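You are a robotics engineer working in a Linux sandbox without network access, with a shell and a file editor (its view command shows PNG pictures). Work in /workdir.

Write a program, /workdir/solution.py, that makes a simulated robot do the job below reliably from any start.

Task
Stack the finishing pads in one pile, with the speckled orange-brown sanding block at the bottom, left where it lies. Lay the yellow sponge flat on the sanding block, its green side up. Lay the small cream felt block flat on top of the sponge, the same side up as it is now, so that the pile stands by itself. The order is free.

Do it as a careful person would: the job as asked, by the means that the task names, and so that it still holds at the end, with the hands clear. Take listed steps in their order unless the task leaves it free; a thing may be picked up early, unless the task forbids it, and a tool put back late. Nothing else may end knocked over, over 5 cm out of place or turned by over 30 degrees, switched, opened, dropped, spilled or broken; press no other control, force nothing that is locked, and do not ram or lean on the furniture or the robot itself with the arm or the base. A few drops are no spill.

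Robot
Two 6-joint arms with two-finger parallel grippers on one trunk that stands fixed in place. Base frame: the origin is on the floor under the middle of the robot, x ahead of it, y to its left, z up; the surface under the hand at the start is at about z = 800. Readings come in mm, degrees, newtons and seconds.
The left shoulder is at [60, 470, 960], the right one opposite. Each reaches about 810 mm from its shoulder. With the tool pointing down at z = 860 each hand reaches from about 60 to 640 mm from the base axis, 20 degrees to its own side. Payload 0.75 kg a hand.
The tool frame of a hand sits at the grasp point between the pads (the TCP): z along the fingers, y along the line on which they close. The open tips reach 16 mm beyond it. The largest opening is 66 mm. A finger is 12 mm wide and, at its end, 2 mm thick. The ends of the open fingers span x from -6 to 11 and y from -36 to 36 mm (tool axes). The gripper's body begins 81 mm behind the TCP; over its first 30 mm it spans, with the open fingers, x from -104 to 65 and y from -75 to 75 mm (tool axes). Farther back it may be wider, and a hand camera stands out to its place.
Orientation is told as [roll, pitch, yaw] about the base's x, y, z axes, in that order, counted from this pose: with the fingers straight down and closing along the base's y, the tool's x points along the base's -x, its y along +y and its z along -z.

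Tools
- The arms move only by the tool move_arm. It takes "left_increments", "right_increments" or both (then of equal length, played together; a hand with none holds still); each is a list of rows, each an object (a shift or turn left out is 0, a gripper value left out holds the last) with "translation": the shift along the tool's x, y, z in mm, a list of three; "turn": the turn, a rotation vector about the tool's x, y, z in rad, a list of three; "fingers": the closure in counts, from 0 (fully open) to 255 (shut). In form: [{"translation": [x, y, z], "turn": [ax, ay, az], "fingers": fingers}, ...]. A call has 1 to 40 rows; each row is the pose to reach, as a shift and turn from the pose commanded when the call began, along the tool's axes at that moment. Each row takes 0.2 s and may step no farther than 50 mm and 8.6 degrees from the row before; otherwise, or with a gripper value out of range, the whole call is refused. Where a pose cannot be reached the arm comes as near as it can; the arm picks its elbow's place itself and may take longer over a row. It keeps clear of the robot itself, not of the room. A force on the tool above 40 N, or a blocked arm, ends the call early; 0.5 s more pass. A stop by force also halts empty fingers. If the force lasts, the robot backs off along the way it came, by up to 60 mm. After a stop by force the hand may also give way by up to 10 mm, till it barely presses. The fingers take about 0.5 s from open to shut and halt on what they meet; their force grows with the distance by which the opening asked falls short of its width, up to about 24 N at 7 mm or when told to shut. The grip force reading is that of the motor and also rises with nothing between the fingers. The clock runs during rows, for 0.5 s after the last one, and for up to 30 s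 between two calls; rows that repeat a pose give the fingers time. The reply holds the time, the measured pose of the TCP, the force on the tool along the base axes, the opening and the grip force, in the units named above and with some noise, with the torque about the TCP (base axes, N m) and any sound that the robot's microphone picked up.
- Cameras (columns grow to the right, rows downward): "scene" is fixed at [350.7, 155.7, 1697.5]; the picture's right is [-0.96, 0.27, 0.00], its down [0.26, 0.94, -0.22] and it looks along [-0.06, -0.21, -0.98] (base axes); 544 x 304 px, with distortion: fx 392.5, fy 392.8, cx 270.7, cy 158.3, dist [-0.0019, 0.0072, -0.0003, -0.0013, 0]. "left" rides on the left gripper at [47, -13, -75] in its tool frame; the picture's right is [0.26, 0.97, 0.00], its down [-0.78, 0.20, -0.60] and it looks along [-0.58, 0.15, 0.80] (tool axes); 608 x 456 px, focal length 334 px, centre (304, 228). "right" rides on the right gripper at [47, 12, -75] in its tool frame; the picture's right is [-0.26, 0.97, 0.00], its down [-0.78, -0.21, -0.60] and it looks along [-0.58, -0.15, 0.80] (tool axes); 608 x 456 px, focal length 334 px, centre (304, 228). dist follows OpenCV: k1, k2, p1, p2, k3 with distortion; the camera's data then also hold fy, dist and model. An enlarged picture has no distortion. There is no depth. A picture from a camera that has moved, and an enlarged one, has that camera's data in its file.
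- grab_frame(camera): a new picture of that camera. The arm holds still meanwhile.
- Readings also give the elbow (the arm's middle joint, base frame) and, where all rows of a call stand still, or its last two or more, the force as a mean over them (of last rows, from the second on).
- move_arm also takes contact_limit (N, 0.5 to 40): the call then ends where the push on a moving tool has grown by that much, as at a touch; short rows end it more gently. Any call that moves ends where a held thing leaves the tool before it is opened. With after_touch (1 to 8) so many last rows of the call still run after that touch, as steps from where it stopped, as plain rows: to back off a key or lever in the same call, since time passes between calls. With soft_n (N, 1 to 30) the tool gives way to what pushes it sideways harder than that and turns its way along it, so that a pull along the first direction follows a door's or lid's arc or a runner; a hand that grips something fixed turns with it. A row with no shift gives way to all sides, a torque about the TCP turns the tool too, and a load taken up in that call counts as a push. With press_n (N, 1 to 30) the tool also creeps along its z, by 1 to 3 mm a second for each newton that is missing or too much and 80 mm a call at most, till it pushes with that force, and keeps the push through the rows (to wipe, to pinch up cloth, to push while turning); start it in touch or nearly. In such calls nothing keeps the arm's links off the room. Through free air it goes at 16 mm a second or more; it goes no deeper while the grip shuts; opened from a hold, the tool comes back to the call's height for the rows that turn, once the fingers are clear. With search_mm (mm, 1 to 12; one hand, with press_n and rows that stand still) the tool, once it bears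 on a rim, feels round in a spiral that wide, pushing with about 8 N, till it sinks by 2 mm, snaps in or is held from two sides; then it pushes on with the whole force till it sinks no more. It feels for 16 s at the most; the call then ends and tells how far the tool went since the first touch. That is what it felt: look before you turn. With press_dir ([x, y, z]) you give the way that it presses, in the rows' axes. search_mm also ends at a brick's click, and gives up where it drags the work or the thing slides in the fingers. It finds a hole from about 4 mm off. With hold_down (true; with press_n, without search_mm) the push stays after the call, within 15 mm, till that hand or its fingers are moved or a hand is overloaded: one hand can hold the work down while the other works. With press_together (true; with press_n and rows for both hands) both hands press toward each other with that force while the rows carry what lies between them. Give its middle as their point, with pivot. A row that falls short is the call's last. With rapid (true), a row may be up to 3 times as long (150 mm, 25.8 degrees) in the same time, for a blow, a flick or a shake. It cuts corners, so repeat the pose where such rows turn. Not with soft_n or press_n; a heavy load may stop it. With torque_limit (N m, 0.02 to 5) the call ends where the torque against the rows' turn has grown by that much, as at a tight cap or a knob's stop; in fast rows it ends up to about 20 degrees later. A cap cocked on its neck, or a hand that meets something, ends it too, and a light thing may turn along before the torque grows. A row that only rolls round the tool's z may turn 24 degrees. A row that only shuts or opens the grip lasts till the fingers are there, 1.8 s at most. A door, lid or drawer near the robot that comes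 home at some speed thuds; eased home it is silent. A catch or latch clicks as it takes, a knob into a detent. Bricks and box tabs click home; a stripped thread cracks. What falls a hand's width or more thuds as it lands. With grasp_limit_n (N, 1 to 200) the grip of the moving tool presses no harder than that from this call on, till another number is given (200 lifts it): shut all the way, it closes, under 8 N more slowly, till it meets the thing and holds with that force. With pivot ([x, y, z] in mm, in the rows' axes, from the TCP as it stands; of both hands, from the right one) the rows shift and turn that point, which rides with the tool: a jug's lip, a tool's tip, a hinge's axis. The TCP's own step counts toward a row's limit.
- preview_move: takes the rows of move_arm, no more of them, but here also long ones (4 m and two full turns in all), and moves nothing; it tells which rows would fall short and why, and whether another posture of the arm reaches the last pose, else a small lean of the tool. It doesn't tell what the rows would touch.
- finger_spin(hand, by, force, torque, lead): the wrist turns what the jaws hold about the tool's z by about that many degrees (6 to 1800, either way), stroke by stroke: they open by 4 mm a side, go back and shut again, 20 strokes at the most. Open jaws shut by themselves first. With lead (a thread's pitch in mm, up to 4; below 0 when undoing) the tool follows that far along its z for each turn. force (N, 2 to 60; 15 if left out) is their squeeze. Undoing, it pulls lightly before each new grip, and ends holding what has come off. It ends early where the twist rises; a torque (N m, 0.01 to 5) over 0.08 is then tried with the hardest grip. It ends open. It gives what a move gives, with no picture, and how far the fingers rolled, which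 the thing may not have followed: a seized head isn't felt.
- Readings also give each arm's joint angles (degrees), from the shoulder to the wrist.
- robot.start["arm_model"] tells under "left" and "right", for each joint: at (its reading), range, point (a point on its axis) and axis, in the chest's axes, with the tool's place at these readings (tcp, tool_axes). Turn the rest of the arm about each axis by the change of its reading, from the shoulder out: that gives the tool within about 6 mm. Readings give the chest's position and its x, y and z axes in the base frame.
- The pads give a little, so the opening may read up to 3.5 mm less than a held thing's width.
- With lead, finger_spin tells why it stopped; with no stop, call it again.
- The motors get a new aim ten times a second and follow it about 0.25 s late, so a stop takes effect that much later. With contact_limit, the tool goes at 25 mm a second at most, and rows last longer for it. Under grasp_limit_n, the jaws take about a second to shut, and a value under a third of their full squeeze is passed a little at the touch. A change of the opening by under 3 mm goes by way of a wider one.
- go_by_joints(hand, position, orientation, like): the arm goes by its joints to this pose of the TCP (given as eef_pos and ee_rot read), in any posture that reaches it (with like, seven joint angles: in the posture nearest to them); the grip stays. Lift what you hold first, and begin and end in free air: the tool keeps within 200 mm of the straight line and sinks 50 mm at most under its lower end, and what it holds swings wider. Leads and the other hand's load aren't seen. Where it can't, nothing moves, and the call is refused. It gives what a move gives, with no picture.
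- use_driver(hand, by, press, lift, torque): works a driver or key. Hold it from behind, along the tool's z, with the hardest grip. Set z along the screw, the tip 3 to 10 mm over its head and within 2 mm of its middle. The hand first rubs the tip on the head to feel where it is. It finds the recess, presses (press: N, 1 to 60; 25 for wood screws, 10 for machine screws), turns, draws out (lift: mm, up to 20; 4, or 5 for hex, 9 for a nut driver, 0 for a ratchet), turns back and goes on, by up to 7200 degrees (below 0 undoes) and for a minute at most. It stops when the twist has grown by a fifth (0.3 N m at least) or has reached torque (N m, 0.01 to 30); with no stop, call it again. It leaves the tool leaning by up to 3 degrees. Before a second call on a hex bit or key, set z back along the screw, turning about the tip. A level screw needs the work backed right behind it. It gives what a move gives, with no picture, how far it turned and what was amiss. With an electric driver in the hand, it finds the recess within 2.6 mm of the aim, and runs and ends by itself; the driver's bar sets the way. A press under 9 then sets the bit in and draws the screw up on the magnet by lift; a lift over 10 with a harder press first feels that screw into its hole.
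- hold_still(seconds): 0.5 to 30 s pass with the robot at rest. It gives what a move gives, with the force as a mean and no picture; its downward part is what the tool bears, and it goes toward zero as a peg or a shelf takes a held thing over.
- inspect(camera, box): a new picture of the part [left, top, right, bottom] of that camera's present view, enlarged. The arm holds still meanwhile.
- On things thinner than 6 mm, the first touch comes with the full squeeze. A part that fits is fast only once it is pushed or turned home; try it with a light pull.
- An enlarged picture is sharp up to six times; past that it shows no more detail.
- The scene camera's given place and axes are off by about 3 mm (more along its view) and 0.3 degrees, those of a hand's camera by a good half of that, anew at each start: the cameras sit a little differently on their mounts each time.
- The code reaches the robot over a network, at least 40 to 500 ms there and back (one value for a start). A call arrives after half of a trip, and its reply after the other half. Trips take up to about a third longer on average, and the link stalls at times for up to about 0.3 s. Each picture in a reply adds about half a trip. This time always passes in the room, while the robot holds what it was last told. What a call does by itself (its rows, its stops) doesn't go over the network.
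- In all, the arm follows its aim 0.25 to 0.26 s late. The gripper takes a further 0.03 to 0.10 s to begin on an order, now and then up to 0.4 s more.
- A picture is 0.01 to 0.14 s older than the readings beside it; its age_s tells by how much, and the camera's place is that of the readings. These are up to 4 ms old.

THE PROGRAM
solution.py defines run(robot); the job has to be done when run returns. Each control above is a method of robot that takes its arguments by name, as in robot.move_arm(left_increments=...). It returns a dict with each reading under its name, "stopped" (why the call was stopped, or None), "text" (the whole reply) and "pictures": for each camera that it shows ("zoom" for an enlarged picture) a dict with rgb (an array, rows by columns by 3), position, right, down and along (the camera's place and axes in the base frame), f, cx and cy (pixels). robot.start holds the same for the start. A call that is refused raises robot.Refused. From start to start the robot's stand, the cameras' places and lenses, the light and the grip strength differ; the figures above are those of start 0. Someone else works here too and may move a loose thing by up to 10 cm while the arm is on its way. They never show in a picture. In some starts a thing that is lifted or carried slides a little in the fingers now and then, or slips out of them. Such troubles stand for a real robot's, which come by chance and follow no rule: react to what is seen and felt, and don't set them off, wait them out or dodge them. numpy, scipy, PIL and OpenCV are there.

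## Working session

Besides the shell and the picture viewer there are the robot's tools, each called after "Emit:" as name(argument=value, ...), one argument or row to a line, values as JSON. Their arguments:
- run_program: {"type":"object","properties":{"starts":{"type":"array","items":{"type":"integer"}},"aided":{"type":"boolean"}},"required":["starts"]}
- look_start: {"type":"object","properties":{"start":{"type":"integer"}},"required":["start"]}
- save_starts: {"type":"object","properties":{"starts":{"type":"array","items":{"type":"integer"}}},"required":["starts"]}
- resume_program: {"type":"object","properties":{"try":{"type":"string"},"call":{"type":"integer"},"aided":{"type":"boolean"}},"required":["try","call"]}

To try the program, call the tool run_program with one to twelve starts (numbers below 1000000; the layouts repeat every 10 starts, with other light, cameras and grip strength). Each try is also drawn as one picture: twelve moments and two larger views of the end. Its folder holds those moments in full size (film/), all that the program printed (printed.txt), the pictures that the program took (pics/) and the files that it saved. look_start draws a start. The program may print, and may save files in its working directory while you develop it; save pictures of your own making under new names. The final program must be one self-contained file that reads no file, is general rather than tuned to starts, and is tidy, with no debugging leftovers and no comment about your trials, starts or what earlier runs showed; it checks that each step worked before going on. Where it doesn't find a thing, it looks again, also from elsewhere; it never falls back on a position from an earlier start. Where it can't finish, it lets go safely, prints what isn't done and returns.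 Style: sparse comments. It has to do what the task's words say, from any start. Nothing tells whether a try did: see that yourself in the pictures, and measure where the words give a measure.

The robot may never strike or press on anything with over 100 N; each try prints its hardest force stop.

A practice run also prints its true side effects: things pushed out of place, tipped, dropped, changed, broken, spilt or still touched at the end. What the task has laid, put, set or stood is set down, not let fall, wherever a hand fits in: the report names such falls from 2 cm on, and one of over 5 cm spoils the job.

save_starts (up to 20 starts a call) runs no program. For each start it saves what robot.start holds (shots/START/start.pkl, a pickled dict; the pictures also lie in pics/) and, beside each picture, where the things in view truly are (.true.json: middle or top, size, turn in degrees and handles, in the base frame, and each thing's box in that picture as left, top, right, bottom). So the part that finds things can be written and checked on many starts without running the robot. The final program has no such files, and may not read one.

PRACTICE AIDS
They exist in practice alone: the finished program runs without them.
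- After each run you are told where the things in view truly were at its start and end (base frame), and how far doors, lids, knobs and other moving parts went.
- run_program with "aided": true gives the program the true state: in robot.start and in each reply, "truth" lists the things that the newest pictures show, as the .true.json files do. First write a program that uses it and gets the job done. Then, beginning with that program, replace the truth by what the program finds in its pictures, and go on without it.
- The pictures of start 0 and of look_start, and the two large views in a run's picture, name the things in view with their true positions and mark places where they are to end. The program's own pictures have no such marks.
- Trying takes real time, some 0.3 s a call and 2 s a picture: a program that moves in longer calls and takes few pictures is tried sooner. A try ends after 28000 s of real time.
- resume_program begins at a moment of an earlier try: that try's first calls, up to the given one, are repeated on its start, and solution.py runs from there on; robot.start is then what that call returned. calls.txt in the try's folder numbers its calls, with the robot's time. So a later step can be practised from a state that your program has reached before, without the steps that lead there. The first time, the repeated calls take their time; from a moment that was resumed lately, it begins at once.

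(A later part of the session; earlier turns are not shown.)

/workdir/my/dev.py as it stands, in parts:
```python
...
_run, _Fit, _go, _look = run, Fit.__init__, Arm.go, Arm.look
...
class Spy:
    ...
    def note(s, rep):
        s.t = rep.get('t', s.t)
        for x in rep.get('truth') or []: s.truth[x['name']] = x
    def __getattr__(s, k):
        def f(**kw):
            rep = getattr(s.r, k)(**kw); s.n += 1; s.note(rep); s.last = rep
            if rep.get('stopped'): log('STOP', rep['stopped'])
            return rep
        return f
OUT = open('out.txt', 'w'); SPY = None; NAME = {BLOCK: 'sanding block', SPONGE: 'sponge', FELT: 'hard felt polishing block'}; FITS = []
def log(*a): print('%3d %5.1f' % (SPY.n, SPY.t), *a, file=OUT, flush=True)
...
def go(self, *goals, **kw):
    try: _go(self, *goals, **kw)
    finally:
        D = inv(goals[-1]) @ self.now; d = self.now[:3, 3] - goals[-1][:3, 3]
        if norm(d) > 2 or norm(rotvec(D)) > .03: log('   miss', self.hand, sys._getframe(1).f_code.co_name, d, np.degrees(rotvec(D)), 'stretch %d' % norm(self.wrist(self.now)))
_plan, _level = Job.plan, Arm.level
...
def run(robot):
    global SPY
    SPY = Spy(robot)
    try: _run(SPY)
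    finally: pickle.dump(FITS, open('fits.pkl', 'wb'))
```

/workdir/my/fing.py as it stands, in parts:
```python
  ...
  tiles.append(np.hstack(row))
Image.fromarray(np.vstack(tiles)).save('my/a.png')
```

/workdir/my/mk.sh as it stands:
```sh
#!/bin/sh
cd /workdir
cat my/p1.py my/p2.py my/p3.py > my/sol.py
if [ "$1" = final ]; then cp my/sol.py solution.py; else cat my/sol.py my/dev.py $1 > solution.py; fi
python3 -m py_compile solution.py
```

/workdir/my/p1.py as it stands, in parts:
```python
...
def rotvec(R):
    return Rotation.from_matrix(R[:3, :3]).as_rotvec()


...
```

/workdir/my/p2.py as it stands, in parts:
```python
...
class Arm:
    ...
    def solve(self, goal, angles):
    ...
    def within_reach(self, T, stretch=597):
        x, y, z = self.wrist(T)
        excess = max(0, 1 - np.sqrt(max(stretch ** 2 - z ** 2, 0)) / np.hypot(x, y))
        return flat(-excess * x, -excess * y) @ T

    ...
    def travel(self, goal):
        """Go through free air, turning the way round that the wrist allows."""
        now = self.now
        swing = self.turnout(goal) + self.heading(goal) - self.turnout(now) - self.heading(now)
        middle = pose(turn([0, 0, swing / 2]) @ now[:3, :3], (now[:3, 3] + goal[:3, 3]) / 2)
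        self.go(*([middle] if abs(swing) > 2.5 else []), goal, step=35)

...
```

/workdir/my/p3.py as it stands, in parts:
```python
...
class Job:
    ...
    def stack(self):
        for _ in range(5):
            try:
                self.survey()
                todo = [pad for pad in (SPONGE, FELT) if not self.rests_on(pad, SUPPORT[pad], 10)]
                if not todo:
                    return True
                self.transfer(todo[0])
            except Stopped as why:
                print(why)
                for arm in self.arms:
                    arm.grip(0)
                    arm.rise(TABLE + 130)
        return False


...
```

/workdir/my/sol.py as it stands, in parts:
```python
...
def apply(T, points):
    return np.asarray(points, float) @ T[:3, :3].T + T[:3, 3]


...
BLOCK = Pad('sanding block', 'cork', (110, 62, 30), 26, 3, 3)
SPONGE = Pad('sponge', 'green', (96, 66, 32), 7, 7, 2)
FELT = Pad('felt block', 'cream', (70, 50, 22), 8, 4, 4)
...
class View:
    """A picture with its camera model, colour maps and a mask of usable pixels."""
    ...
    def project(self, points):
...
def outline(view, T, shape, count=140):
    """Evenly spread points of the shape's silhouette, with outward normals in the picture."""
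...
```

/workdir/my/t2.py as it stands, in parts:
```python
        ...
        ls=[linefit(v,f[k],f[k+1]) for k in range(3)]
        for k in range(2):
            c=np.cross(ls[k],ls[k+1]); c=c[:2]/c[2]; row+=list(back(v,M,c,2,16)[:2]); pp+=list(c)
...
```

```bash
cd /workdir; for n in 0 1 2; do echo == $n; cat runs/010_start$n/out.txt; done
```

```text
== 0
  1   4.5    miss left travel [-0.8 -0.8  4.5] [0.5 1.  0.1] stretch 324
  2   8.8    miss right travel [-0.4  0.3  2.9] [-0.8  0.9 -0.1] stretch 322
  3   8.8 search   cream m1.00 s1.00 c1.00 at [430. 182. 811.] d [-0.3  0.7 -0. ] [0.  0.  0.2] err [-5.  2. -0.]
  3   8.8 search   green m0.96 s1.00 c1.00 at [ 428. -175.  816.] d [-0.3 -1.  -0. ] [ 0.  -0.1  0.3] err [-7.  5. -0.]
  3   8.8 search   cork  m1.00 s1.00 c1.00 at [428.   4. 815.] d [-3.4 -0.6  0. ] [ 0.  -0.  -0.1] err [-7.  4.  0.]
  3   8.8 plan right 33 50 [428.   4. 846.] yaw 90 stretch 568
  4  15.3    miss right travel [-1.1 -2.5 -4. ] [ 0.1 -0.7  0.6] stretch 539
  5  15.3 examine  cork  m1.00 s1.00 c0.97 at [436.   7. 823.] d [ 2.4 -8.   7.6] [ 0.8 -4.  -1.6] err [1. 7. 8.]
  5  15.3    twist [ 0.1 -4.  -1.8] shift [-1.9  1.2  3.7] 1.00
  5  15.3 plan right 33 50 [438.  -0. 854.] yaw 90 stretch 562
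  6  17.2    miss right travel [-2.4  2.5 -6.7] [ 0.7 -0.5 -0.5] stretch 431
  7  17.2 examine  green m0.99 s0.94 c1.00 at [ 441. -185.  819.] d [ -9.8 -12.3   3.4] [-1.1  1.7 -1.2] err [ 6. -5.  3.]
  7  17.2    twist [ 1.8 -2.3 -2.2] shift [-1.9  1.2  3.7] 1.00
  8  18.3    miss right travel [-1.6 -0.5 -1.8] [ 0.4 -0.  -0.1] stretch 423
  9  18.3 examine  green m1.00 s1.00 c1.00 at [ 439. -182.  818.] d [-0.7  0.1 -0.3] [-1.1  0.4 -0.1] err [ 4. -2.  2.]
  9  18.3    twist [ 2.7 -1.9 -1.7] shift [-1.9  1.2  3.7] 1.00
 10  20.9    miss right pick [2.2 3.1 1.5] [-0.2  0.2 -0.1] stretch 442
 11  20.9 pick     green m1.00 s0.64 c1.00 at [ 438. -182.  819.] d [-0.9 -0.4  0.9] [ 0.1 -0.1 -0.1] err [ 3. -2.  3.]
 12  22.6    miss right pick [1.5 0.9 1.6] [-0.3  0.1  0.2] stretch 437
 13  22.6 pick     green m1.02 s0.47 c1.00 at [ 439. -183.  819.] d [-0.4 -0.9  0.5] [-0.   0.3 -0. ] err [ 4. -3.  3.]
 17  27.1 in_hand  green m1.00 s0.31 c1.00 at [ 437. -184.  838.] d [ 0.   1.1 -1.2] [-0.3 -0.2  0.5] err [ 4. -3.  3.]
 18  30.6    miss right transfer [ 1.6 -2.3 -3. ] [ 0.3 -0.3 -0.3] stretch 531
 19  30.6 in_hand  green m1.00 s0.46 c1.00 at [440. -31. 855.] d [-3.1  0.2 -9.9] [-0.3 -9.7 -0.5] err [ 2. -1.  4.]
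 19  30.6 transfer cork  m0.98 s0.37 c1.00 at [437.   1. 823.] d [ 1.8  1.2 -0.4] [0.  0.2 0.3] err [2. 1. 8.]
 21  33.7    miss right transfer [ 1.1 -1.9 -1.5] [-0.2 -0.2 -0. ] stretch 575
 24  37.9    miss right transfer [ 0.4 -0.3 -8.1] [ 0.2 -0.5 -0.1] stretch 593
 25  39.1    miss right travel [0.8 1.  2.8] [-0.3 -0.1 -0.1] stretch 546
 26  39.1 examine  green m1.00 s1.00 c1.00 at [436.   0. 849.] d [ 0.5  1.4 -5. ] [ 1.9 -1.2 -0. ] err [-3.  2.  3.]
 26  39.1    twist [ 1.1 -3.1 -2.8] shift [-1.9  1.2  3.7] 1.00
 27  42.3    miss right travel [-2.2  0.2  5. ] [-1.5  0.9 -0.5] stretch 316
 28  42.3 search   cream m1.00 s1.00 c1.00 at [430. 182. 811.] d [-0.4  0.7 -0. ] [0.  0.  0.3] err [-5.  2. -0.]
 28  42.3 search   green m0.98 s0.88 c1.00 at [433.   1. 849.] d [ 0.2  1.9 -0. ] [ 0. -0.  2.] err [-6.  3.  3.]
 28  42.3 plan left 25 8 [440.  -2. 876.] yaw -90 stretch 563
 29  47.3    miss left travel [ 0.9  2.3 -1. ] [-0.2 -0.5 -0.4] stretch 574
 30  47.3 examine  green m1.00 s1.00 c1.00 at [441. -13. 844.] d [11.1  1.  -4.9] [ 4.5  0.  -0.8] err [  2. -11.  -2.]
 30  47.3    twist [-3.8 -0.  -2.5] shift [ 0.1 -1.2  0.9] 0.97
 30  47.3 plan left 25 8 [432. -13. 871.] yaw -90 stretch 556
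 31  49.2    miss left travel [-1.8 -1.8 -2.6] [-0.8 -0.4  0.6] stretch 442
 32  49.2 examine  cream m1.00 s1.00 c1.00 at [431. 176. 810.] d [ 6.3  0.3 -0.9] [-1.4  0.3  0.1] err [-4. -4. -1.]
 32  49.2    twist [-2.5  0.3 -1.8] shift [ 0.1 -1.2  0.9] 0.97
 33  50.4    miss left travel [-0.8  1.6 -2. ] [ 0.1 -0.1  0.2] stretch 437
 34  50.4 examine  cream m1.00 s1.00 c1.00 at [433. 175. 808.] d [ 0.8 -0.8 -0.4] [-0.5  0.  -0.2] err [-2. -5. -3.]
 34  50.4    twist [-2.   0.3 -1.7] shift [ 0.1 -1.2  0.9] 0.97
 36  51.9 pick     cream m1.00 s1.00 c0.97 at [433. 176. 807.] d [ 1.  -0.8  2. ] [ 0.   0.1 -0.2] err [-2. -4. -4.]
 38  53.8 pick     cream m0.88 s0.98 c0.94 at [432. 174. 808.] d [ 1.6 -1.   0.7] [ 0.  -1.  -0.1] err [-3. -6. -3.]
 41  57.3    miss left pick [ 0.5  0.  -2.9] [-0.2  0.1 -0.5] stretch 431
 42  57.3 in_hand  cream m0.71 s0.79 c0.81 at [433. 175. 827.] d [-2.2  0.1 -0.1] [ 1.5 -1.2  0.3] err [-3. -5. -3.]
 43  61.4    miss left transfer [-1.1  0.2 -3.1] [ 0.4 -0.4 -0. ] stretch 586
 44  61.4 in_hand  cream m0.84 s0.79 c0.91 at [446. -19. 881.] d [-0.3  0.1 -0.1] [-1.  -1.9 -0.5] err [ -4. -10.   0.]
 44  61.4 transfer green m0.71 s0.25 c0.00 at [432. -13. 843.] d [ 0.2  0.2 -0.2] [ 0.  -0.3 -2.2] err [ -7. -11.  -3.]
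 45  62.6    miss left transfer [ 1.2 -0.2 -3.8] [-0.2 -0.2 -0.2] stretch 577
 46  63.5    miss left transfer [2.2 1.  4. ] [0.8 0.2 0.1] stretch 574
 48  65.7    miss left transfer [ 0.9 -0.8  3. ] [0.5 0.1 0.1] stretch 574
 49  67.3    miss left transfer [ 0.5 -1.8  1.9] [0.2 0.3 0.2] stretch 583
 50  68.3    miss left travel [-0.   2.1  0.6] [ 0.6 -0.4  0.1] stretch 579
 51  68.3 examine  cream m0.91 s1.00 c1.00 at [435. -12. 876.] d [-1.4  3.   5.5] [  0.9 -11.   -1.4] err [-1. -8.  3.]
 51  68.3    twist [ -2.5 -10.6  -2.9] shift [ 0.1 -1.2  0.9] 0.97
 52  71.4    miss left travel [-2.1 -0.6  6.6] [0.8 0.5 0.2] stretch 352
 53  71.4 search   cream m1.00 s1.00 c1.00 at [431.  -3. 858.] d [ 0.2 -0.3  0. ] [-0.   0.  -2.9] err [ -5.   1. -15.]
 53  71.4 SAY the sponge is not in sight
 57  77.3    miss right rise [-2.6 -2.3  1.4] [-0.2  0.1 -0.3] stretch 313
 58  77.3 search   cream m1.00 s1.00 c1.00 at [431.  -3. 858.] d [ 0.2 -0.3  0. ] [-0.   0.  -2.9] err [ -5.   1. -15.]
 58  77.3 SAY the sponge is not in sight
 62  83.3    miss right rise [-2.1 -2.3  1.9] [-0.5  0.2 -0.2] stretch 310
 63  83.3 search   cream m1.00 s1.00 c1.00 at [431.  -3. 858.] d [ 0.3 -0.3  0. ] [-0.   0.  -2.9] err [ -5.   1. -15.]
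 63  83.3 SAY the sponge is not in sight
 65  87.3    miss left rise [-0.2  2.3  1.4] [0.4 0.5 0.2] stretch 348
 67  89.2    miss right rise [-2.5 -2.5  1.6] [-0.6  0.2 -0.2] stretch 307
 67  89.2 SAY The pile is not finished.
== 1
  1   4.4    miss left travel [-1.4 -0.2  3.6] [0.4 1.  0.2] stretch 323
  2   8.8    miss right travel [0.  0.2 3.6] [-0.7  0.6 -0.1] stretch 324
  3   8.8 search   cream m1.00 s1.00 c1.00 at [488. 130. 811.] d [ 0.1 -0.5 -0. ] [-0.   0.   0.3] err [ 3.  0. -0.]
  3   8.8 search   green m0.96 s1.00 c1.00 at [ 487. -229.  816.] d [-1.7 -0.4 -0. ] [-0.  -0.  -0.1] err [ 2.  1. -0.]
  3   8.8 search   cork  m1.00 s1.00 c1.00 at [489. -48. 815.] d [-2.5  1.7  0. ] [-0.  -0.   0.5] err [4. 2. 0.]
  3   8.8 plan right 33 50 [489. -48. 846.] yaw 90 stretch 575
  4  15.3    miss right travel [-1.6 -1.8 -6.1] [ 0.3 -1.   0.5] stretch 552
  5  15.3 examine  cork  m1.00 s1.00 c1.00 at [486. -49. 815.] d [-1.3  3.1 -0. ] [ 1.4 -0.7 -1.4] err [ 1.  1. -0.]
  5  15.3    twist [-0.4 -0.7 -1.9] shift [-3.9 -0.7  1.4] 1.00
  5  15.3 plan right 33 50 [488. -50. 846.] yaw 90 stretch 573
  6  17.2    miss right travel [-1.4  2.2 -6.7] [ 0.7 -0.1  0. ] stretch 470
  7  17.2 examine  green m1.00 s1.00 c1.00 at [ 487. -233.  814.] d [-4.2  0.3 -2.3] [-2.2  1.4  0.4] err [ 2. -3. -2.]
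  7  17.2    twist [ 1.2  0.7 -0.4] shift [-3.9 -0.7  1.4] 1.00
  9  18.3 examine  green m1.00 s1.00 c1.00 at [ 484. -230.  813.] d [ 0.6 -0.9 -0.5] [-0.3 -0.3 -0. ] err [-1.  0. -3.]
  9  18.3    twist [ 1.5  0.5 -0.3] shift [-3.9 -0.7  1.4] 1.00
 10  20.7    miss right pick [3.5 1.7 2.1] [-0.7  0.3 -0.5] stretch 465
 11  20.7 pick     green m1.00 s0.67 c1.00 at [ 484. -231.  814.] d [-1.4 -0.7  0.9] [ 0.  -0.2  0.1] err [-1. -1. -2.]
 12  22.4    miss right pick [-1.4 -0.4 -1.8] [ 0.1 -0.1  0.1] stretch 459
 13  22.4 pick     green m1.00 s0.46 c1.00 at [ 484. -232.  814.] d [-0.5 -0.4  0.5] [0.1 0.2 0.1] err [-1. -2. -2.]
 14  24.3    miss right pick [-2.9  0.  -2.4] [ 0.8 -0.1  0.3] stretch 455
 17  26.9 in_hand  green m0.98 s0.34 c1.00 at [ 481. -235.  835.] d [-4.5  3.4 -0.8] [-0.2 -1.3 -0.4] err [-1. -1. -1.]
 18  30.2    miss right transfer [-1.1  0.2 -3.1] [ 0.2  0.1 -0.1] stretch 550
 19  30.2 in_hand  green m0.98 s0.33 c1.00 at [488. -74. 856.] d [ 0.7 -0.1 -0.4] [-0.1 -0.3  0. ] err [-0.  0. -2.]
 19  30.2 transfer cork  m0.96 s0.34 c1.00 at [484. -49. 815.] d [ 1.1  4.  -0.3] [ 0.1  0.1 -0.7] err [-1.  1. -0.]
 21  32.8    miss right transfer [1.2 0.7 2.9] [-0.1 -0.3 -0.3] stretch 567
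 24  37.8    miss right transfer [-0.8 -0.3 -8.1] [ 0.3 -0.6  0.3] stretch 582
 25  38.9    miss right travel [ 3.  -1.1  4.3] [-0.8 -0.  -0.3] stretch 558
 26  38.9 examine  green m1.00 s1.00 c1.00 at [486. -48. 843.] d [ 2.   2.7 -3.3] [-0.6 -0.1  0.1] err [-3.  1. -3.]
 26  38.9    twist [1.9 0.4 0.1] shift [-3.9 -0.7  1.4] 1.00
 27  41.9    miss right travel [-1.3  2.2  4.3] [-1.3  0.9 -0.4] stretch 320
 28  41.9 search   cream m1.00 s1.00 c1.00 at [487. 130. 811.] d [ 0.1 -0.5 -0. ] [-0.   0.   0.3] err [ 2.  0. -0.]
 28  41.9 search   green m0.86 s1.00 c1.00 at [490. -50. 842.] d [-1.5  0.  -0. ] [-0.  -0.   0.3] err [ 1. -1. -4.]
 28  41.9 plan left 35 -8 [484. -48. 869.] yaw -74 stretch 563
 29  47.1    miss left travel [ 0.   2.3 -3.6] [-0.1 -0.6 -0.8] stretch 573
 30  47.1 examine  green m1.00 s0.81 c1.00 at [487. -48. 849.] d [0.3 2.9 6.3] [-4.2 -1.6  2.3] err [-2.  1.  3.]
 30  47.1    twist [ 2.1 -1.6  4.3] shift [ 1.6 -0.2 -1.7] 1.00
 30  47.1 plan left 35 -8 [493. -47. 877.] yaw -74 stretch 570
 31  48.8    miss left travel [-1.9 -1.9 -8.5] [-0.8 -0.6  0.4] stretch 507
 32  48.8 examine  cream m1.00 s1.00 c1.00 at [492. 132. 817.] d [-1.8  4.2  6.4] [ 1.6 -1.2  0.8] err [7. 2. 6.]
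 32  48.8    twist [ 0.4 -2.8  3.9] shift [ 1.6 -0.2 -1.7] 1.00
 32  48.8    miss left travel [-3.2 -3.9 29.5] [-2.7 -1.5  0.1] stretch 507
== 2
  1   4.5    miss left travel [-2.2 -1.4  3.3] [0.5 1.4 0.1] stretch 322
  2   8.9    miss right travel [-0.4 -0.1  3.5] [-0.9  0.2 -0.2] stretch 323
  3   8.9 search   cream m1.00 s1.00 c1.00 at [430. 130. 811.] d [ 0.4  1.4 -0. ] [0.  0.  0.1] err [-5.  0. -0.]
  3   8.9 search   green m1.00 s0.76 c1.00 at [ 428. -227.  816.] d [ 0.1 -0.9 -0. ] [ 0.  -0.   0.2] err [-7.  3. -0.]
  3   8.9 search   cork  m1.00 s1.00 c1.00 at [429. -48. 815.] d [ 0.3 -1.6  0. ] [ 0.  -0.   0.3] err [-6.  2.  0.]
  3   8.9 search   cork  m0.91 s0.27 c0.84 at [741. 448. 815.] d [ 1.5 -4.9  0. ] [-0. -0.  1.] err [306. 498.   0.]
  3   8.9 plan right 28 50 [429. -48. 846.] yaw 90 stretch 544
  4  15.1    miss right travel [-1.2 -2.1 -4.2] [-0.2 -1.1 -0.4] stretch 519
  5  15.1 examine  cork  m1.00 s1.00 c1.00 at [435. -54. 811.] d [-5.7 -5.9 -4.2] [-0.1  1.2 -0.3] err [ 0. -4. -4.]
  5  15.1    twist [ 0.3  1.2 -0.2] shift [-1.1  0.5 -0.1] 1.00
  5  15.1 plan right 28 50 [435. -51. 842.] yaw 90 stretch 547
  6  17.1    miss right travel [-0.2 -0.3 -5.2] [ 0.6 -0.5 -0. ] stretch 428
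  7  17.1 examine  green m1.00 s1.00 c1.00 at [ 431. -234.  808.] d [-7.  -2.6 -8.3] [0.  1.8 0.6] err [-4. -4. -8.]
  7  17.1    twist [-0.   3.   0.3] shift [-1.1  0.5 -0.1] 1.00
  8  18.2    miss right travel [-1.6 -1.4  0.2] [0.2 0.2 0.4] stretch 416
  9  18.2 examine  green m1.00 s1.00 c1.00 at [ 430. -229.  809.] d [0.8 0.6 1.6] [-0.5  0.1  0.4] err [-5.  1. -7.]
  9  18.2    twist [0.2 3.1 0.9] shift [-1.1  0.5 -0.1] 1.00
 10  20.6    miss right pick [ 2.8  0.4 -1. ] [-0.4  0.2  0.1] stretch 434
 11  20.6 pick     green m1.00 s0.74 c1.00 at [ 430. -230.  809.] d [-0.7 -0.7 -0.1] [-0.  -0.3  0.1] err [-5. -0. -7.]
 12  22.1    miss right pick [ 1.9 -0.9  0.1] [-0.1 -0.4  0.1] stretch 430
 13  22.1 pick     green m0.99 s0.53 c1.00 at [ 430. -230.  809.] d [0.5 0.3 0.7] [-0.1 -0.2  0.3] err [-5.  0. -7.]
 14  24.1    miss right pick [-0.9 -0.5 -2.4] [ 0.2 -0.1  0.5] stretch 420
 16  26.7    miss right pick [ 2.5  0.  -0.8] [0.  0.2 0.4] stretch 424
 17  26.7 in_hand  green m1.00 s0.38 c1.00 at [ 431. -230.  830.] d [-0.7  1.1 -0.9] [-0.1 -0.6  1. ] err [-5.  1. -7.]
 18  30.0    miss right transfer [-0.6 -1.9 -2.4] [-0.2 -0.2  0.1] stretch 521
 19  30.0 in_hand  green m1.00 s0.38 c1.00 at [434. -78. 853.] d [-0.   0.  -0.1] [0.  0.1 0.1] err [-4.  0. -7.]
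 19  30.0 transfer cork  m0.96 s0.39 c1.00 at [433. -48. 810.] d [ 3.2  1.8 -0.4] [-0.1  0.2 -0.6] err [-2.  2. -5.]
 21  32.8    miss right transfer [-0.6 -1.2 -3. ] [ 0.1 -0.4 -0.2] stretch 538
 24  37.5    miss right transfer [-0.9  1.  -5.5] [ 0.1 -0.4  0.1] stretch 555
 26  38.7 examine  green m1.00 s1.00 c1.00 at [437. -51. 836.] d [-0.  -2.5 -5.6] [-0.3 -0.8 -0.6] err [ -1.   2. -10.]
 26  38.7    twist [0.8 2.4 0.6] shift [-1.1  0.5 -0.1] 1.00
 27  41.7    miss right travel [-2.5  4.3  5.5] [-1.2  1.5 -0.6] stretch 322
 28  41.7 search   cream m1.00 s1.00 c1.00 at [430. 130. 811.] d [ 0.4  1.5 -0. ] [0.  0.  0.1] err [-5.  0. -0.]
 28  41.7 search   green m0.96 s0.82 c1.00 at [432. -47. 836.] d [ 1.2 -1.4 -0. ] [ 0.   0.  -6.7] err [ -6.   6. -10.]
 28  41.7 plan left 35 0 [437. -53. 863.] yaw -90 stretch 559
 29  47.0    miss left travel [-0.2  0.9 -2.8] [-0.1 -0.3 -0.6] stretch 574
 30  47.0 examine  green m1.00 s1.00 c1.00 at [441. -58. 845.] d [4.3 4.2 8.5] [ 2.  -0.4  0.2] err [ 3. -5. -1.]
 30  47.0    twist [-1.9 -0.4 -0.9] shift [0.1 0.3 1.1] 1.00
 30  47.0 plan left 35 0 [437. -57. 872.] yaw -90 stretch 558
 31  49.0    miss left travel [-0.4 -2.2 -3.7] [-0.8 -0.6  0.6] stretch 451
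 32  49.0 examine  cream m1.00 s1.00 c1.00 at [436. 130. 809.] d [-0.1  6.3 -2. ] [ 0.2  1.4 -1.2] err [ 1.  0. -2.]
 32  49.0    twist [-1.3  0.9 -2. ] shift [0.1 0.3 1.1] 1.00
 33  50.1    miss left travel [-1.6  0.8 -1.2] [0.  0.2 0.2] stretch 445
 34  50.1 examine  cream m1.00 s1.00 c1.00 at [434. 128. 809.] d [-1.1 -0.7 -0.2] [ 0.5  0.1 -0.2] err [-1. -2. -2.]
 34  50.1    twist [-1.7  1.  -2.2] shift [0.1 0.3 1.1] 1.00
 35  51.6    miss left pick [-0.3 -1.7 -1.5] [-0.2 -0.1  0.2] stretch 437
 36  51.6 pick     cream m0.90 s1.00 c0.87 at [433. 128. 809.] d [-2.1 -0.4 -1.1] [-0.   0.1 -0. ] err [-2. -2. -2.]
 38  53.2 pick     cream m0.91 s0.99 c0.92 at [433. 130. 808.] d [-2.1 -0.2 -1.3] [-0.1 -0.8 -0.4] err [-2. -0. -3.]
 39  54.1    miss left pick [-3.2 -0.7 -0.4] [-0.5  0.1 -0.2] stretch 429
 42  56.7 in_hand  cream m0.84 s0.80 c0.84 at [430. 128. 827.] d [ 2.2 -4.  -2.8] [ 0.2 -5.   0.8] err [-2. -1. -7.]
 44  60.9 in_hand  cream m0.79 s0.80 c0.97 at [453. -61. 887.] d [-0.2 -0.3  0.5] [0.4 0.6 0.5] err [-2. -5. -2.]
 44  60.9 transfer green m0.87 s0.32 c1.00 at [435. -60. 845.] d [ 2.5 -1.9  0.3] [ 0.3 -0.3  1.3] err [-3. -7. -1.]
 45  62.4    miss left transfer [ 2.1  0.  -5.9] [ 0.3 -0.4 -0.7] stretch 572
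 46  63.4    miss left transfer [-1.8 -0.8 -1.4] [-0.2 -0.1  0.1] stretch 570
 49  67.0    miss left transfer [-0.6 -0.1 -4. ] [ 0.1 -0.1 -0.1] stretch 575
 51  68.2 examine  cream m1.00 s1.00 c1.00 at [435. -64. 843.] d [  6.5  -2.5 -28.6] [-5.7  2.2 -1.7] err [ -3. -14.   2.]
 51  68.2    twist [ 3.8  3.2 -0.1] shift [0.1 0.3 1.1] 1.00
 52  71.5    miss left travel [-4.  -0.4  2.8] [0.8 0.8 0.6] stretch 378
 53  71.5 search   cream m1.00 s1.00 c1.00 at [434. -50. 848.] d [ 2.1  0.9 -0. ] [ 0.   0.  -0.3] err [-4.  0.  7.]
 53  71.5 SAY the sponge is not in sight
 55  75.6    miss left rise [-1.1  1.5  1.3] [0.1 0.  0. ] stretch 377
 57  77.6    miss right rise [-1.3 -0.4  1.6] [-0.3  0.  -0.2] stretch 320
 58  77.6 search   cream m1.00 s1.00 c1.00 at [434. -50. 848.] d [ 2.1  0.9 -0. ] [ 0.   0.  -0.3] err [-4.  0.  7.]
 58  77.6 search   cork  m0.93 s0.25 c0.85 at [741. 446. 811.] d [ 2.8 -4.9  0. ] [ 0.  -0.   1.4] err [306. 496.  -4.]
 58  77.6 search   cork  m0.82 s0.34 c0.86 at [750. 469. 811.] d [ -1.9 -11.    0. ] [ 0. -0. -8.] err [315. 519.  -4.]
 58  77.6 SAY the sponge is out of reach
 62  84.5    miss right rise [-1.2 -1.   2.2] [-0.3  0.1 -0. ] stretch 320
 63  84.5 search   cream m1.00 s1.00 c1.00 at [434. -50. 848.] d [ 2.1  0.9 -0. ] [ 0.   0.  -0.3] err [-4.  0.  7.]
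 63  84.5 search   cork  m0.90 s0.25 c0.86 at [741. 446. 811.] d [ 2.9 -4.6  0. ] [-0.  -0.   1.2] err [306. 496.  -4.]
 63  84.5 search   cork  m0.83 s0.34 c0.87 at [749. 468. 811.] d [ -2.8 -10.8   0. ] [ 0.  -0.  -7.9] err [314. 518.  -4.]
 63  84.5 SAY the sponge is out of reach
 65  89.5    miss left rise [-1.4  1.6  1.2] [0.1 0.  0. ] stretch 375
 67  91.5    miss right rise [-1.2 -0.7  2.6] [-0.4  0.1 -0.1] stretch 320
 67  91.5 SAY The pile is not finished.
```

View /workdir/runs/010_start2/film.png

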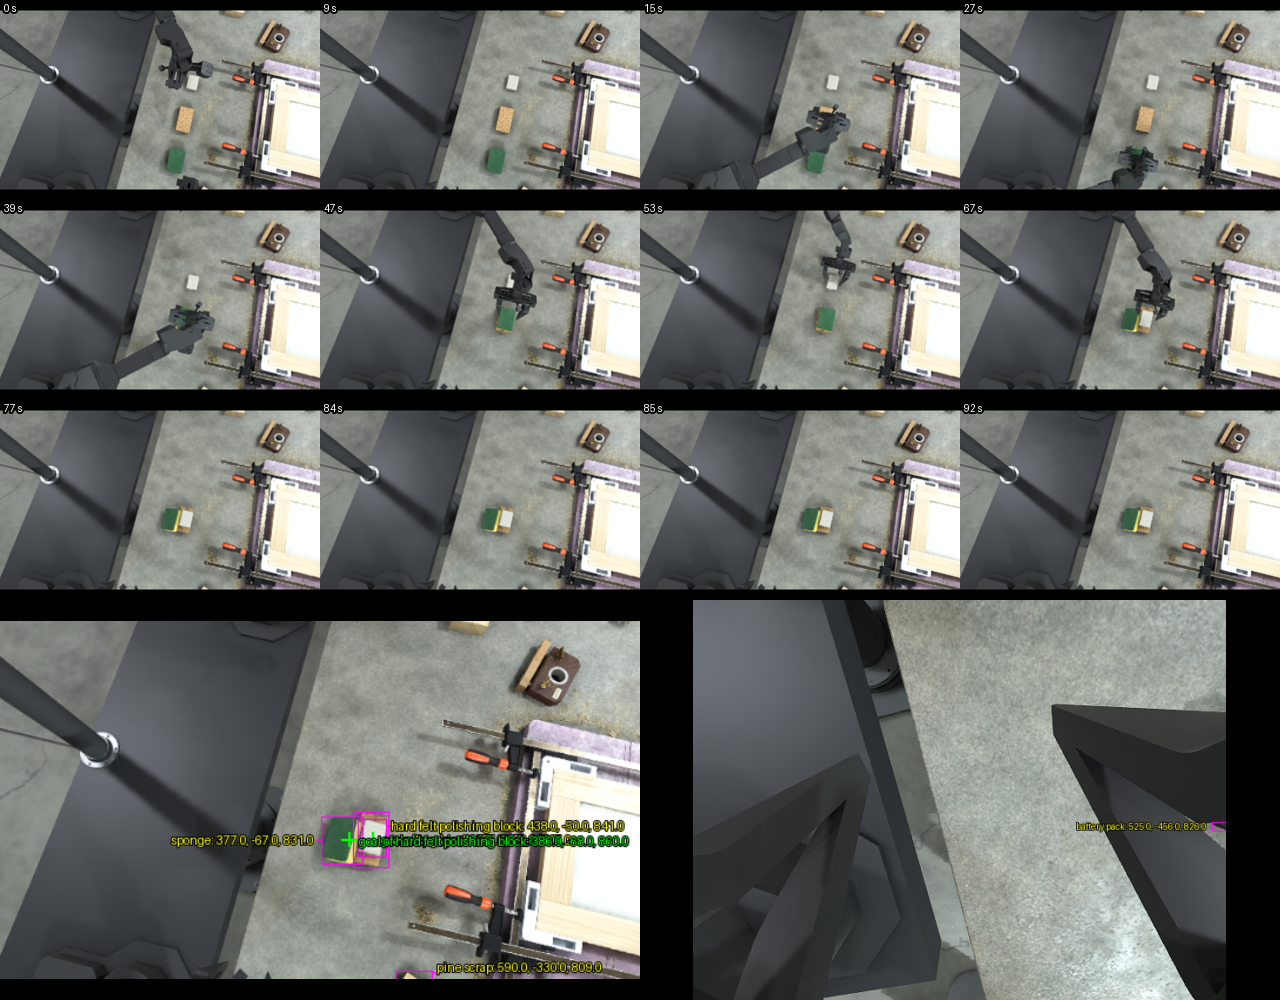

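```bash
cd /workdir && cat > my/show.py <<'E'
import sys,pickle,glob,json; sys.path.insert(0,'my')
from sol import *
# usage: show.py rundir calls...
d=sys.argv[1]; calls=[int(a) for a in sys.argv[2:]]
F=pickle.load(open(d+'/fits.pkl','rb')); P={'cork':BLOCK,'green':SPONGE,'cream':FELT}; ims=[]
def load(d,n):
    f=[x for x in glob.glob(f'{d}/pics/{n:03d}_*.png')][0]; j=json.load(open(f[:-4]+'.json'))
    j['rgb']=cv2.imread(f)[:,:,::-1].copy(); return j
for n in calls:
    j=load(d,n); v=View(j); im=j['rgb'][:,:,::-1].copy()
    for f in F:
        if f['n']!=n: continue
        v.pose=f['cam']; free=np.unpackbits(f['free'])[:v.free.size].reshape(v.free.shape)
        cs,_=cv2.findContours(1-free,cv2.RETR_LIST,cv2.CHAIN_APPROX_SIMPLE); cv2.drawContours(im,cs,-1,(255,120,0),1)
        pts,_=outline(v,f['pose'],P[f['pad']].layer,70)
        for u in v.project(apply(f['pose'],pts)): cv2.circle(im,tuple(int(round(x)) for x in u),1,(0,0,255),-1)
    cv2.putText(im,str(n),(5,20),0,.7,(0,255,255),2); ims.append(cv2.resize(im,(486,365),interpolation=cv2.INTER_AREA))
while len(ims)%3: ims.append(ims[0]*0)
cv2.imwrite('my/a.png',np.vstack([np.hstack(ims[i:i+3]) for i in range(0,len(ims),3)]))
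E
ls runs/010_start2/pics | tr '\n' ' '; python3 my/show.py runs/010_start2 19 30 32 36 38 42 44 51; ls runs/010_start2/film
```

```text
000_left.json 000_left.png 000_right.json 000_right.png 000_scene.json 000_scene.png 004_scene.json 004_scene.png 007_right.json 007_right.png 009_right.json 009_right.png 011_right.json 011_right.png 014_right.json 014_right.png 016_right.json 016_right.png 021_right.json 021_right.png 023_right.json 023_right.png 032_right.json 032_right.png 034_scene.json 034_scene.png 037_left.json 037_left.png 039_left.json 039_left.png 041_left.json 041_left.png 043_left.json 043_left.png 046_left.json 046_left.png 050_left.json 050_left.png 053_left.json 053_left.png 061_left.json 061_left.png 063_scene.json 063_scene.png 069_scene.json 069_scene.png 075_scene.json 075_scene.png 00_0s.png
01_9s.png
02_15s.png
03_27s.png
04_39s.png
05_47s.png
06_53s.png
07_67s.png
08_77s.png
09_84s.png
10_85s.png
11_92s.pngTraceback (most recent call last):
  File "/workdir/my/show.py", line 10, in <module>
    j=load(d,n); v=View(j); im=j['rgb'][:,:,::-1].copy()
  File "/workdir/my/show.py", line 7, in load
    f=[x for x in glob.glob(f'{d}/pics/{n:03d}_*.png')][0]; j=json.load(open(f[:-4]+'.json'))
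      ~~~~~~~~~~~~~~~~~~~~~~~~~~~~~~~~~~~~~~~~~~~~~~~~~^^^
IndexError: list index out of range
```

View /workdir/my/a.png

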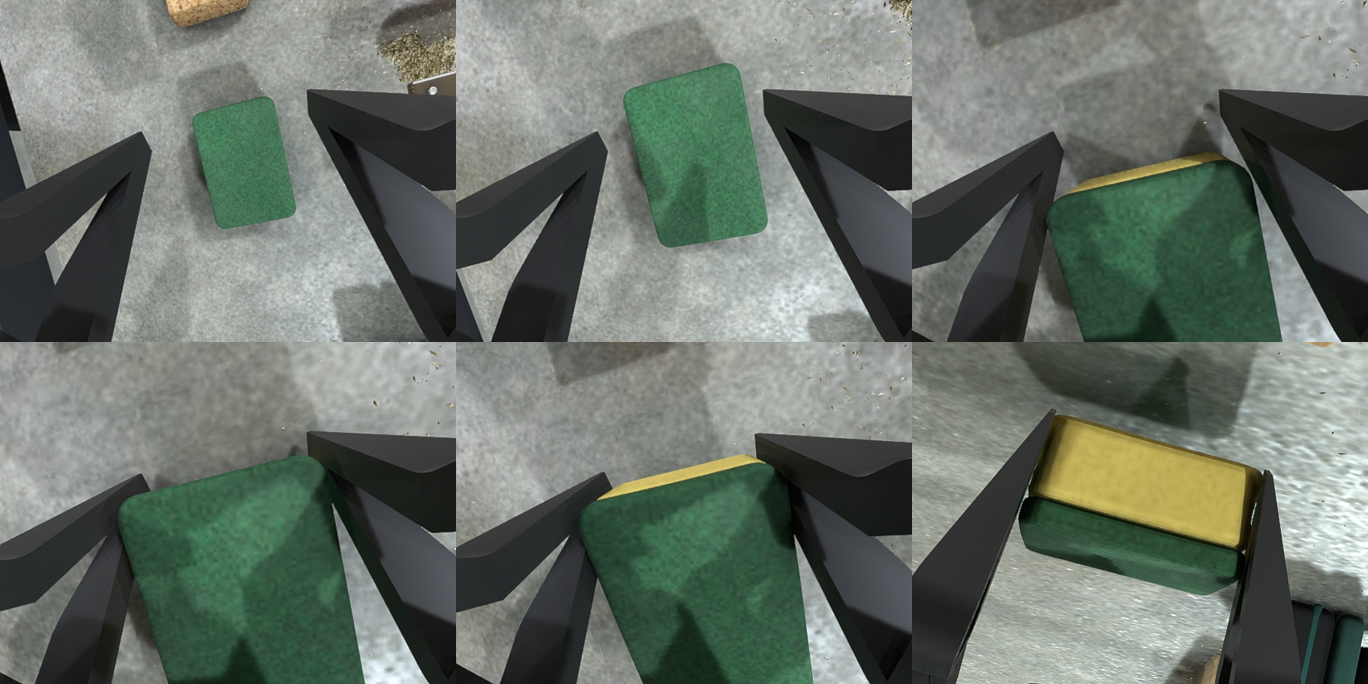

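```bash
cd /workdir && python3 - <<'E'
s=open('my/show.py').read()
s=s.replace("""f=[x for x in glob.glob(f'{d}/pics/{n:03d}_*.png')][0]; j""","""cs=[int(l.split()[0]) for l in open(d+'/calls.txt') if 'grab_frame' in l or 'inspect' in l]
    f=[x for x in sorted(glob.glob(f'{d}/pics/*.png')) if '/000_' not in x][cs.index(n)]; j""")
open('my/show.py','w').write(s)
E
python3 my/show.py runs/010_start2 19 30 32 36 38 42 44 51; sed -n 40,52p runs/010_start2/calls.txt
```

```text
40 55.5 s move_arm
41 56.7 s move_arm
42 56.8 s grab_frame
43 60.9 s move_arm
44 61.0 s grab_frame
45 62.4 s move_arm
46 63.4 s move_arm
47 64.6 s move_arm
48 65.4 s move_arm
49 67.0 s move_arm
50 68.2 s move_arm
51 68.3 s grab_frame
52 71.5 s move_arm
```

View /workdir/my/a.png

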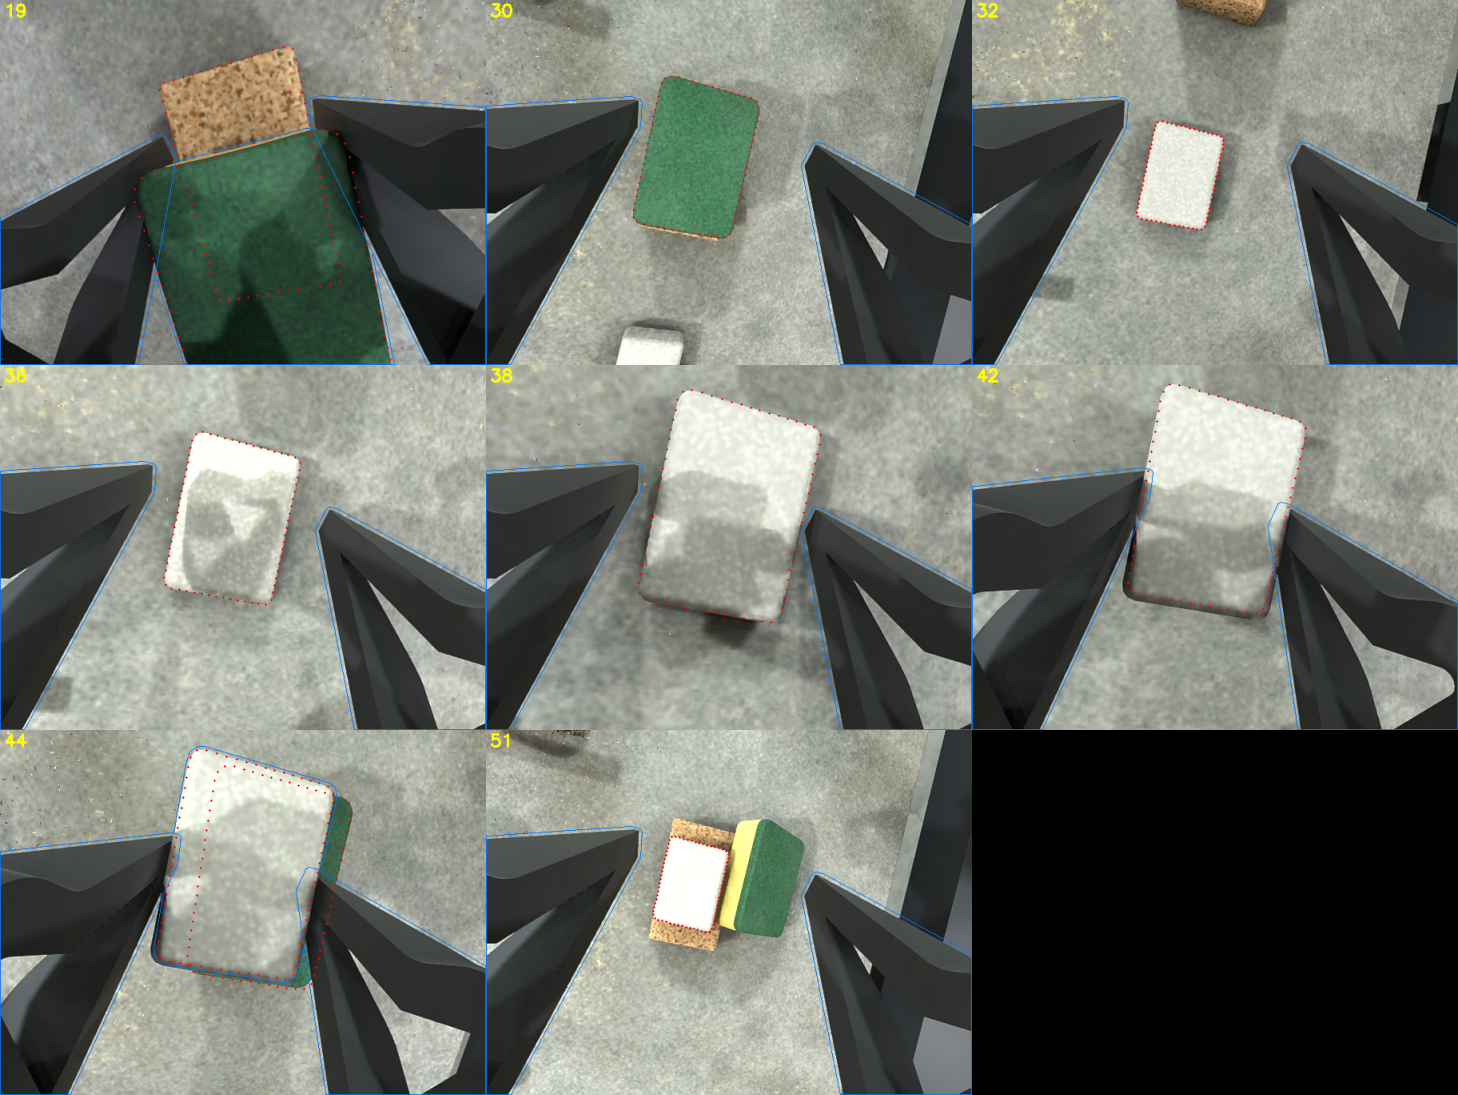

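```bash
cd /workdir && python3 - <<'E'
s=open('my/dev.py').read()
s=s.replace("""        for x in rep.get('truth') or []: s.truth[x['name']] = x
""","""        for x in rep.get('truth') or []:
            old = s.truth.get(x['name']); s.truth[x['name']] = x
            if old and x['name'] in NAME.values() and norm(np.subtract(old['centre'], x['centre'])) > 1.1:
                log('      truth', x['name'][:6], x['centre'], x.get('yaw', ''), x.get('tilt', ''), [int(c[2]) for c in x.get('corners', [])])
""")
s=s.replace("""    try: _go(self, *goals, **kw)
    finally:
""","""    before = self.solve(self.read, self.angles); cmd0 = self.solve(self.command, before)
    try: _go(self, *goals, **kw)
    finally:
        MOVES.append(dict(n=SPY.n, hand=self.hand, before=before, cmd0=cmd0, cmd=self.solve(self.command, self.angles), act=self.angles, way=self.way.copy(), step=kw.get('step'), goal=self.solve(self.within_reach(goals[-1]) @ self.twist.T, self.angles), force=SPY.last.get(self.hand + '_ft_force')))
""")
s=s.replace("FITS = []","FITS = []; MOVES = []")
s=s.replace("finally: pickle.dump(FITS, open('fits.pkl', 'wb'))","finally: pickle.dump(FITS, open('fits.pkl', 'wb')); pickle.dump(MOVES, open('moves.pkl', 'wb'))")
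s=s.replace("if norm(d) > 2 or norm(rotvec(D)) > .03:","if norm(d) > (2 if kw.get('step', 25) < 20 else 9) or norm(rotvec(D)) > .05:")
open('my/dev.py','w').write(s)
s=open('my/p2.py').read()
s=s.replace("goal, step=35)","goal, step=26)")
open('my/p2.py','w').write(s)
s=open('my/p3.py').read()
s=s.replace("range(5)","range(2)")
open('my/p3.py','w').write(s)
E
my/mk.sh
```

```text
(no output)
```

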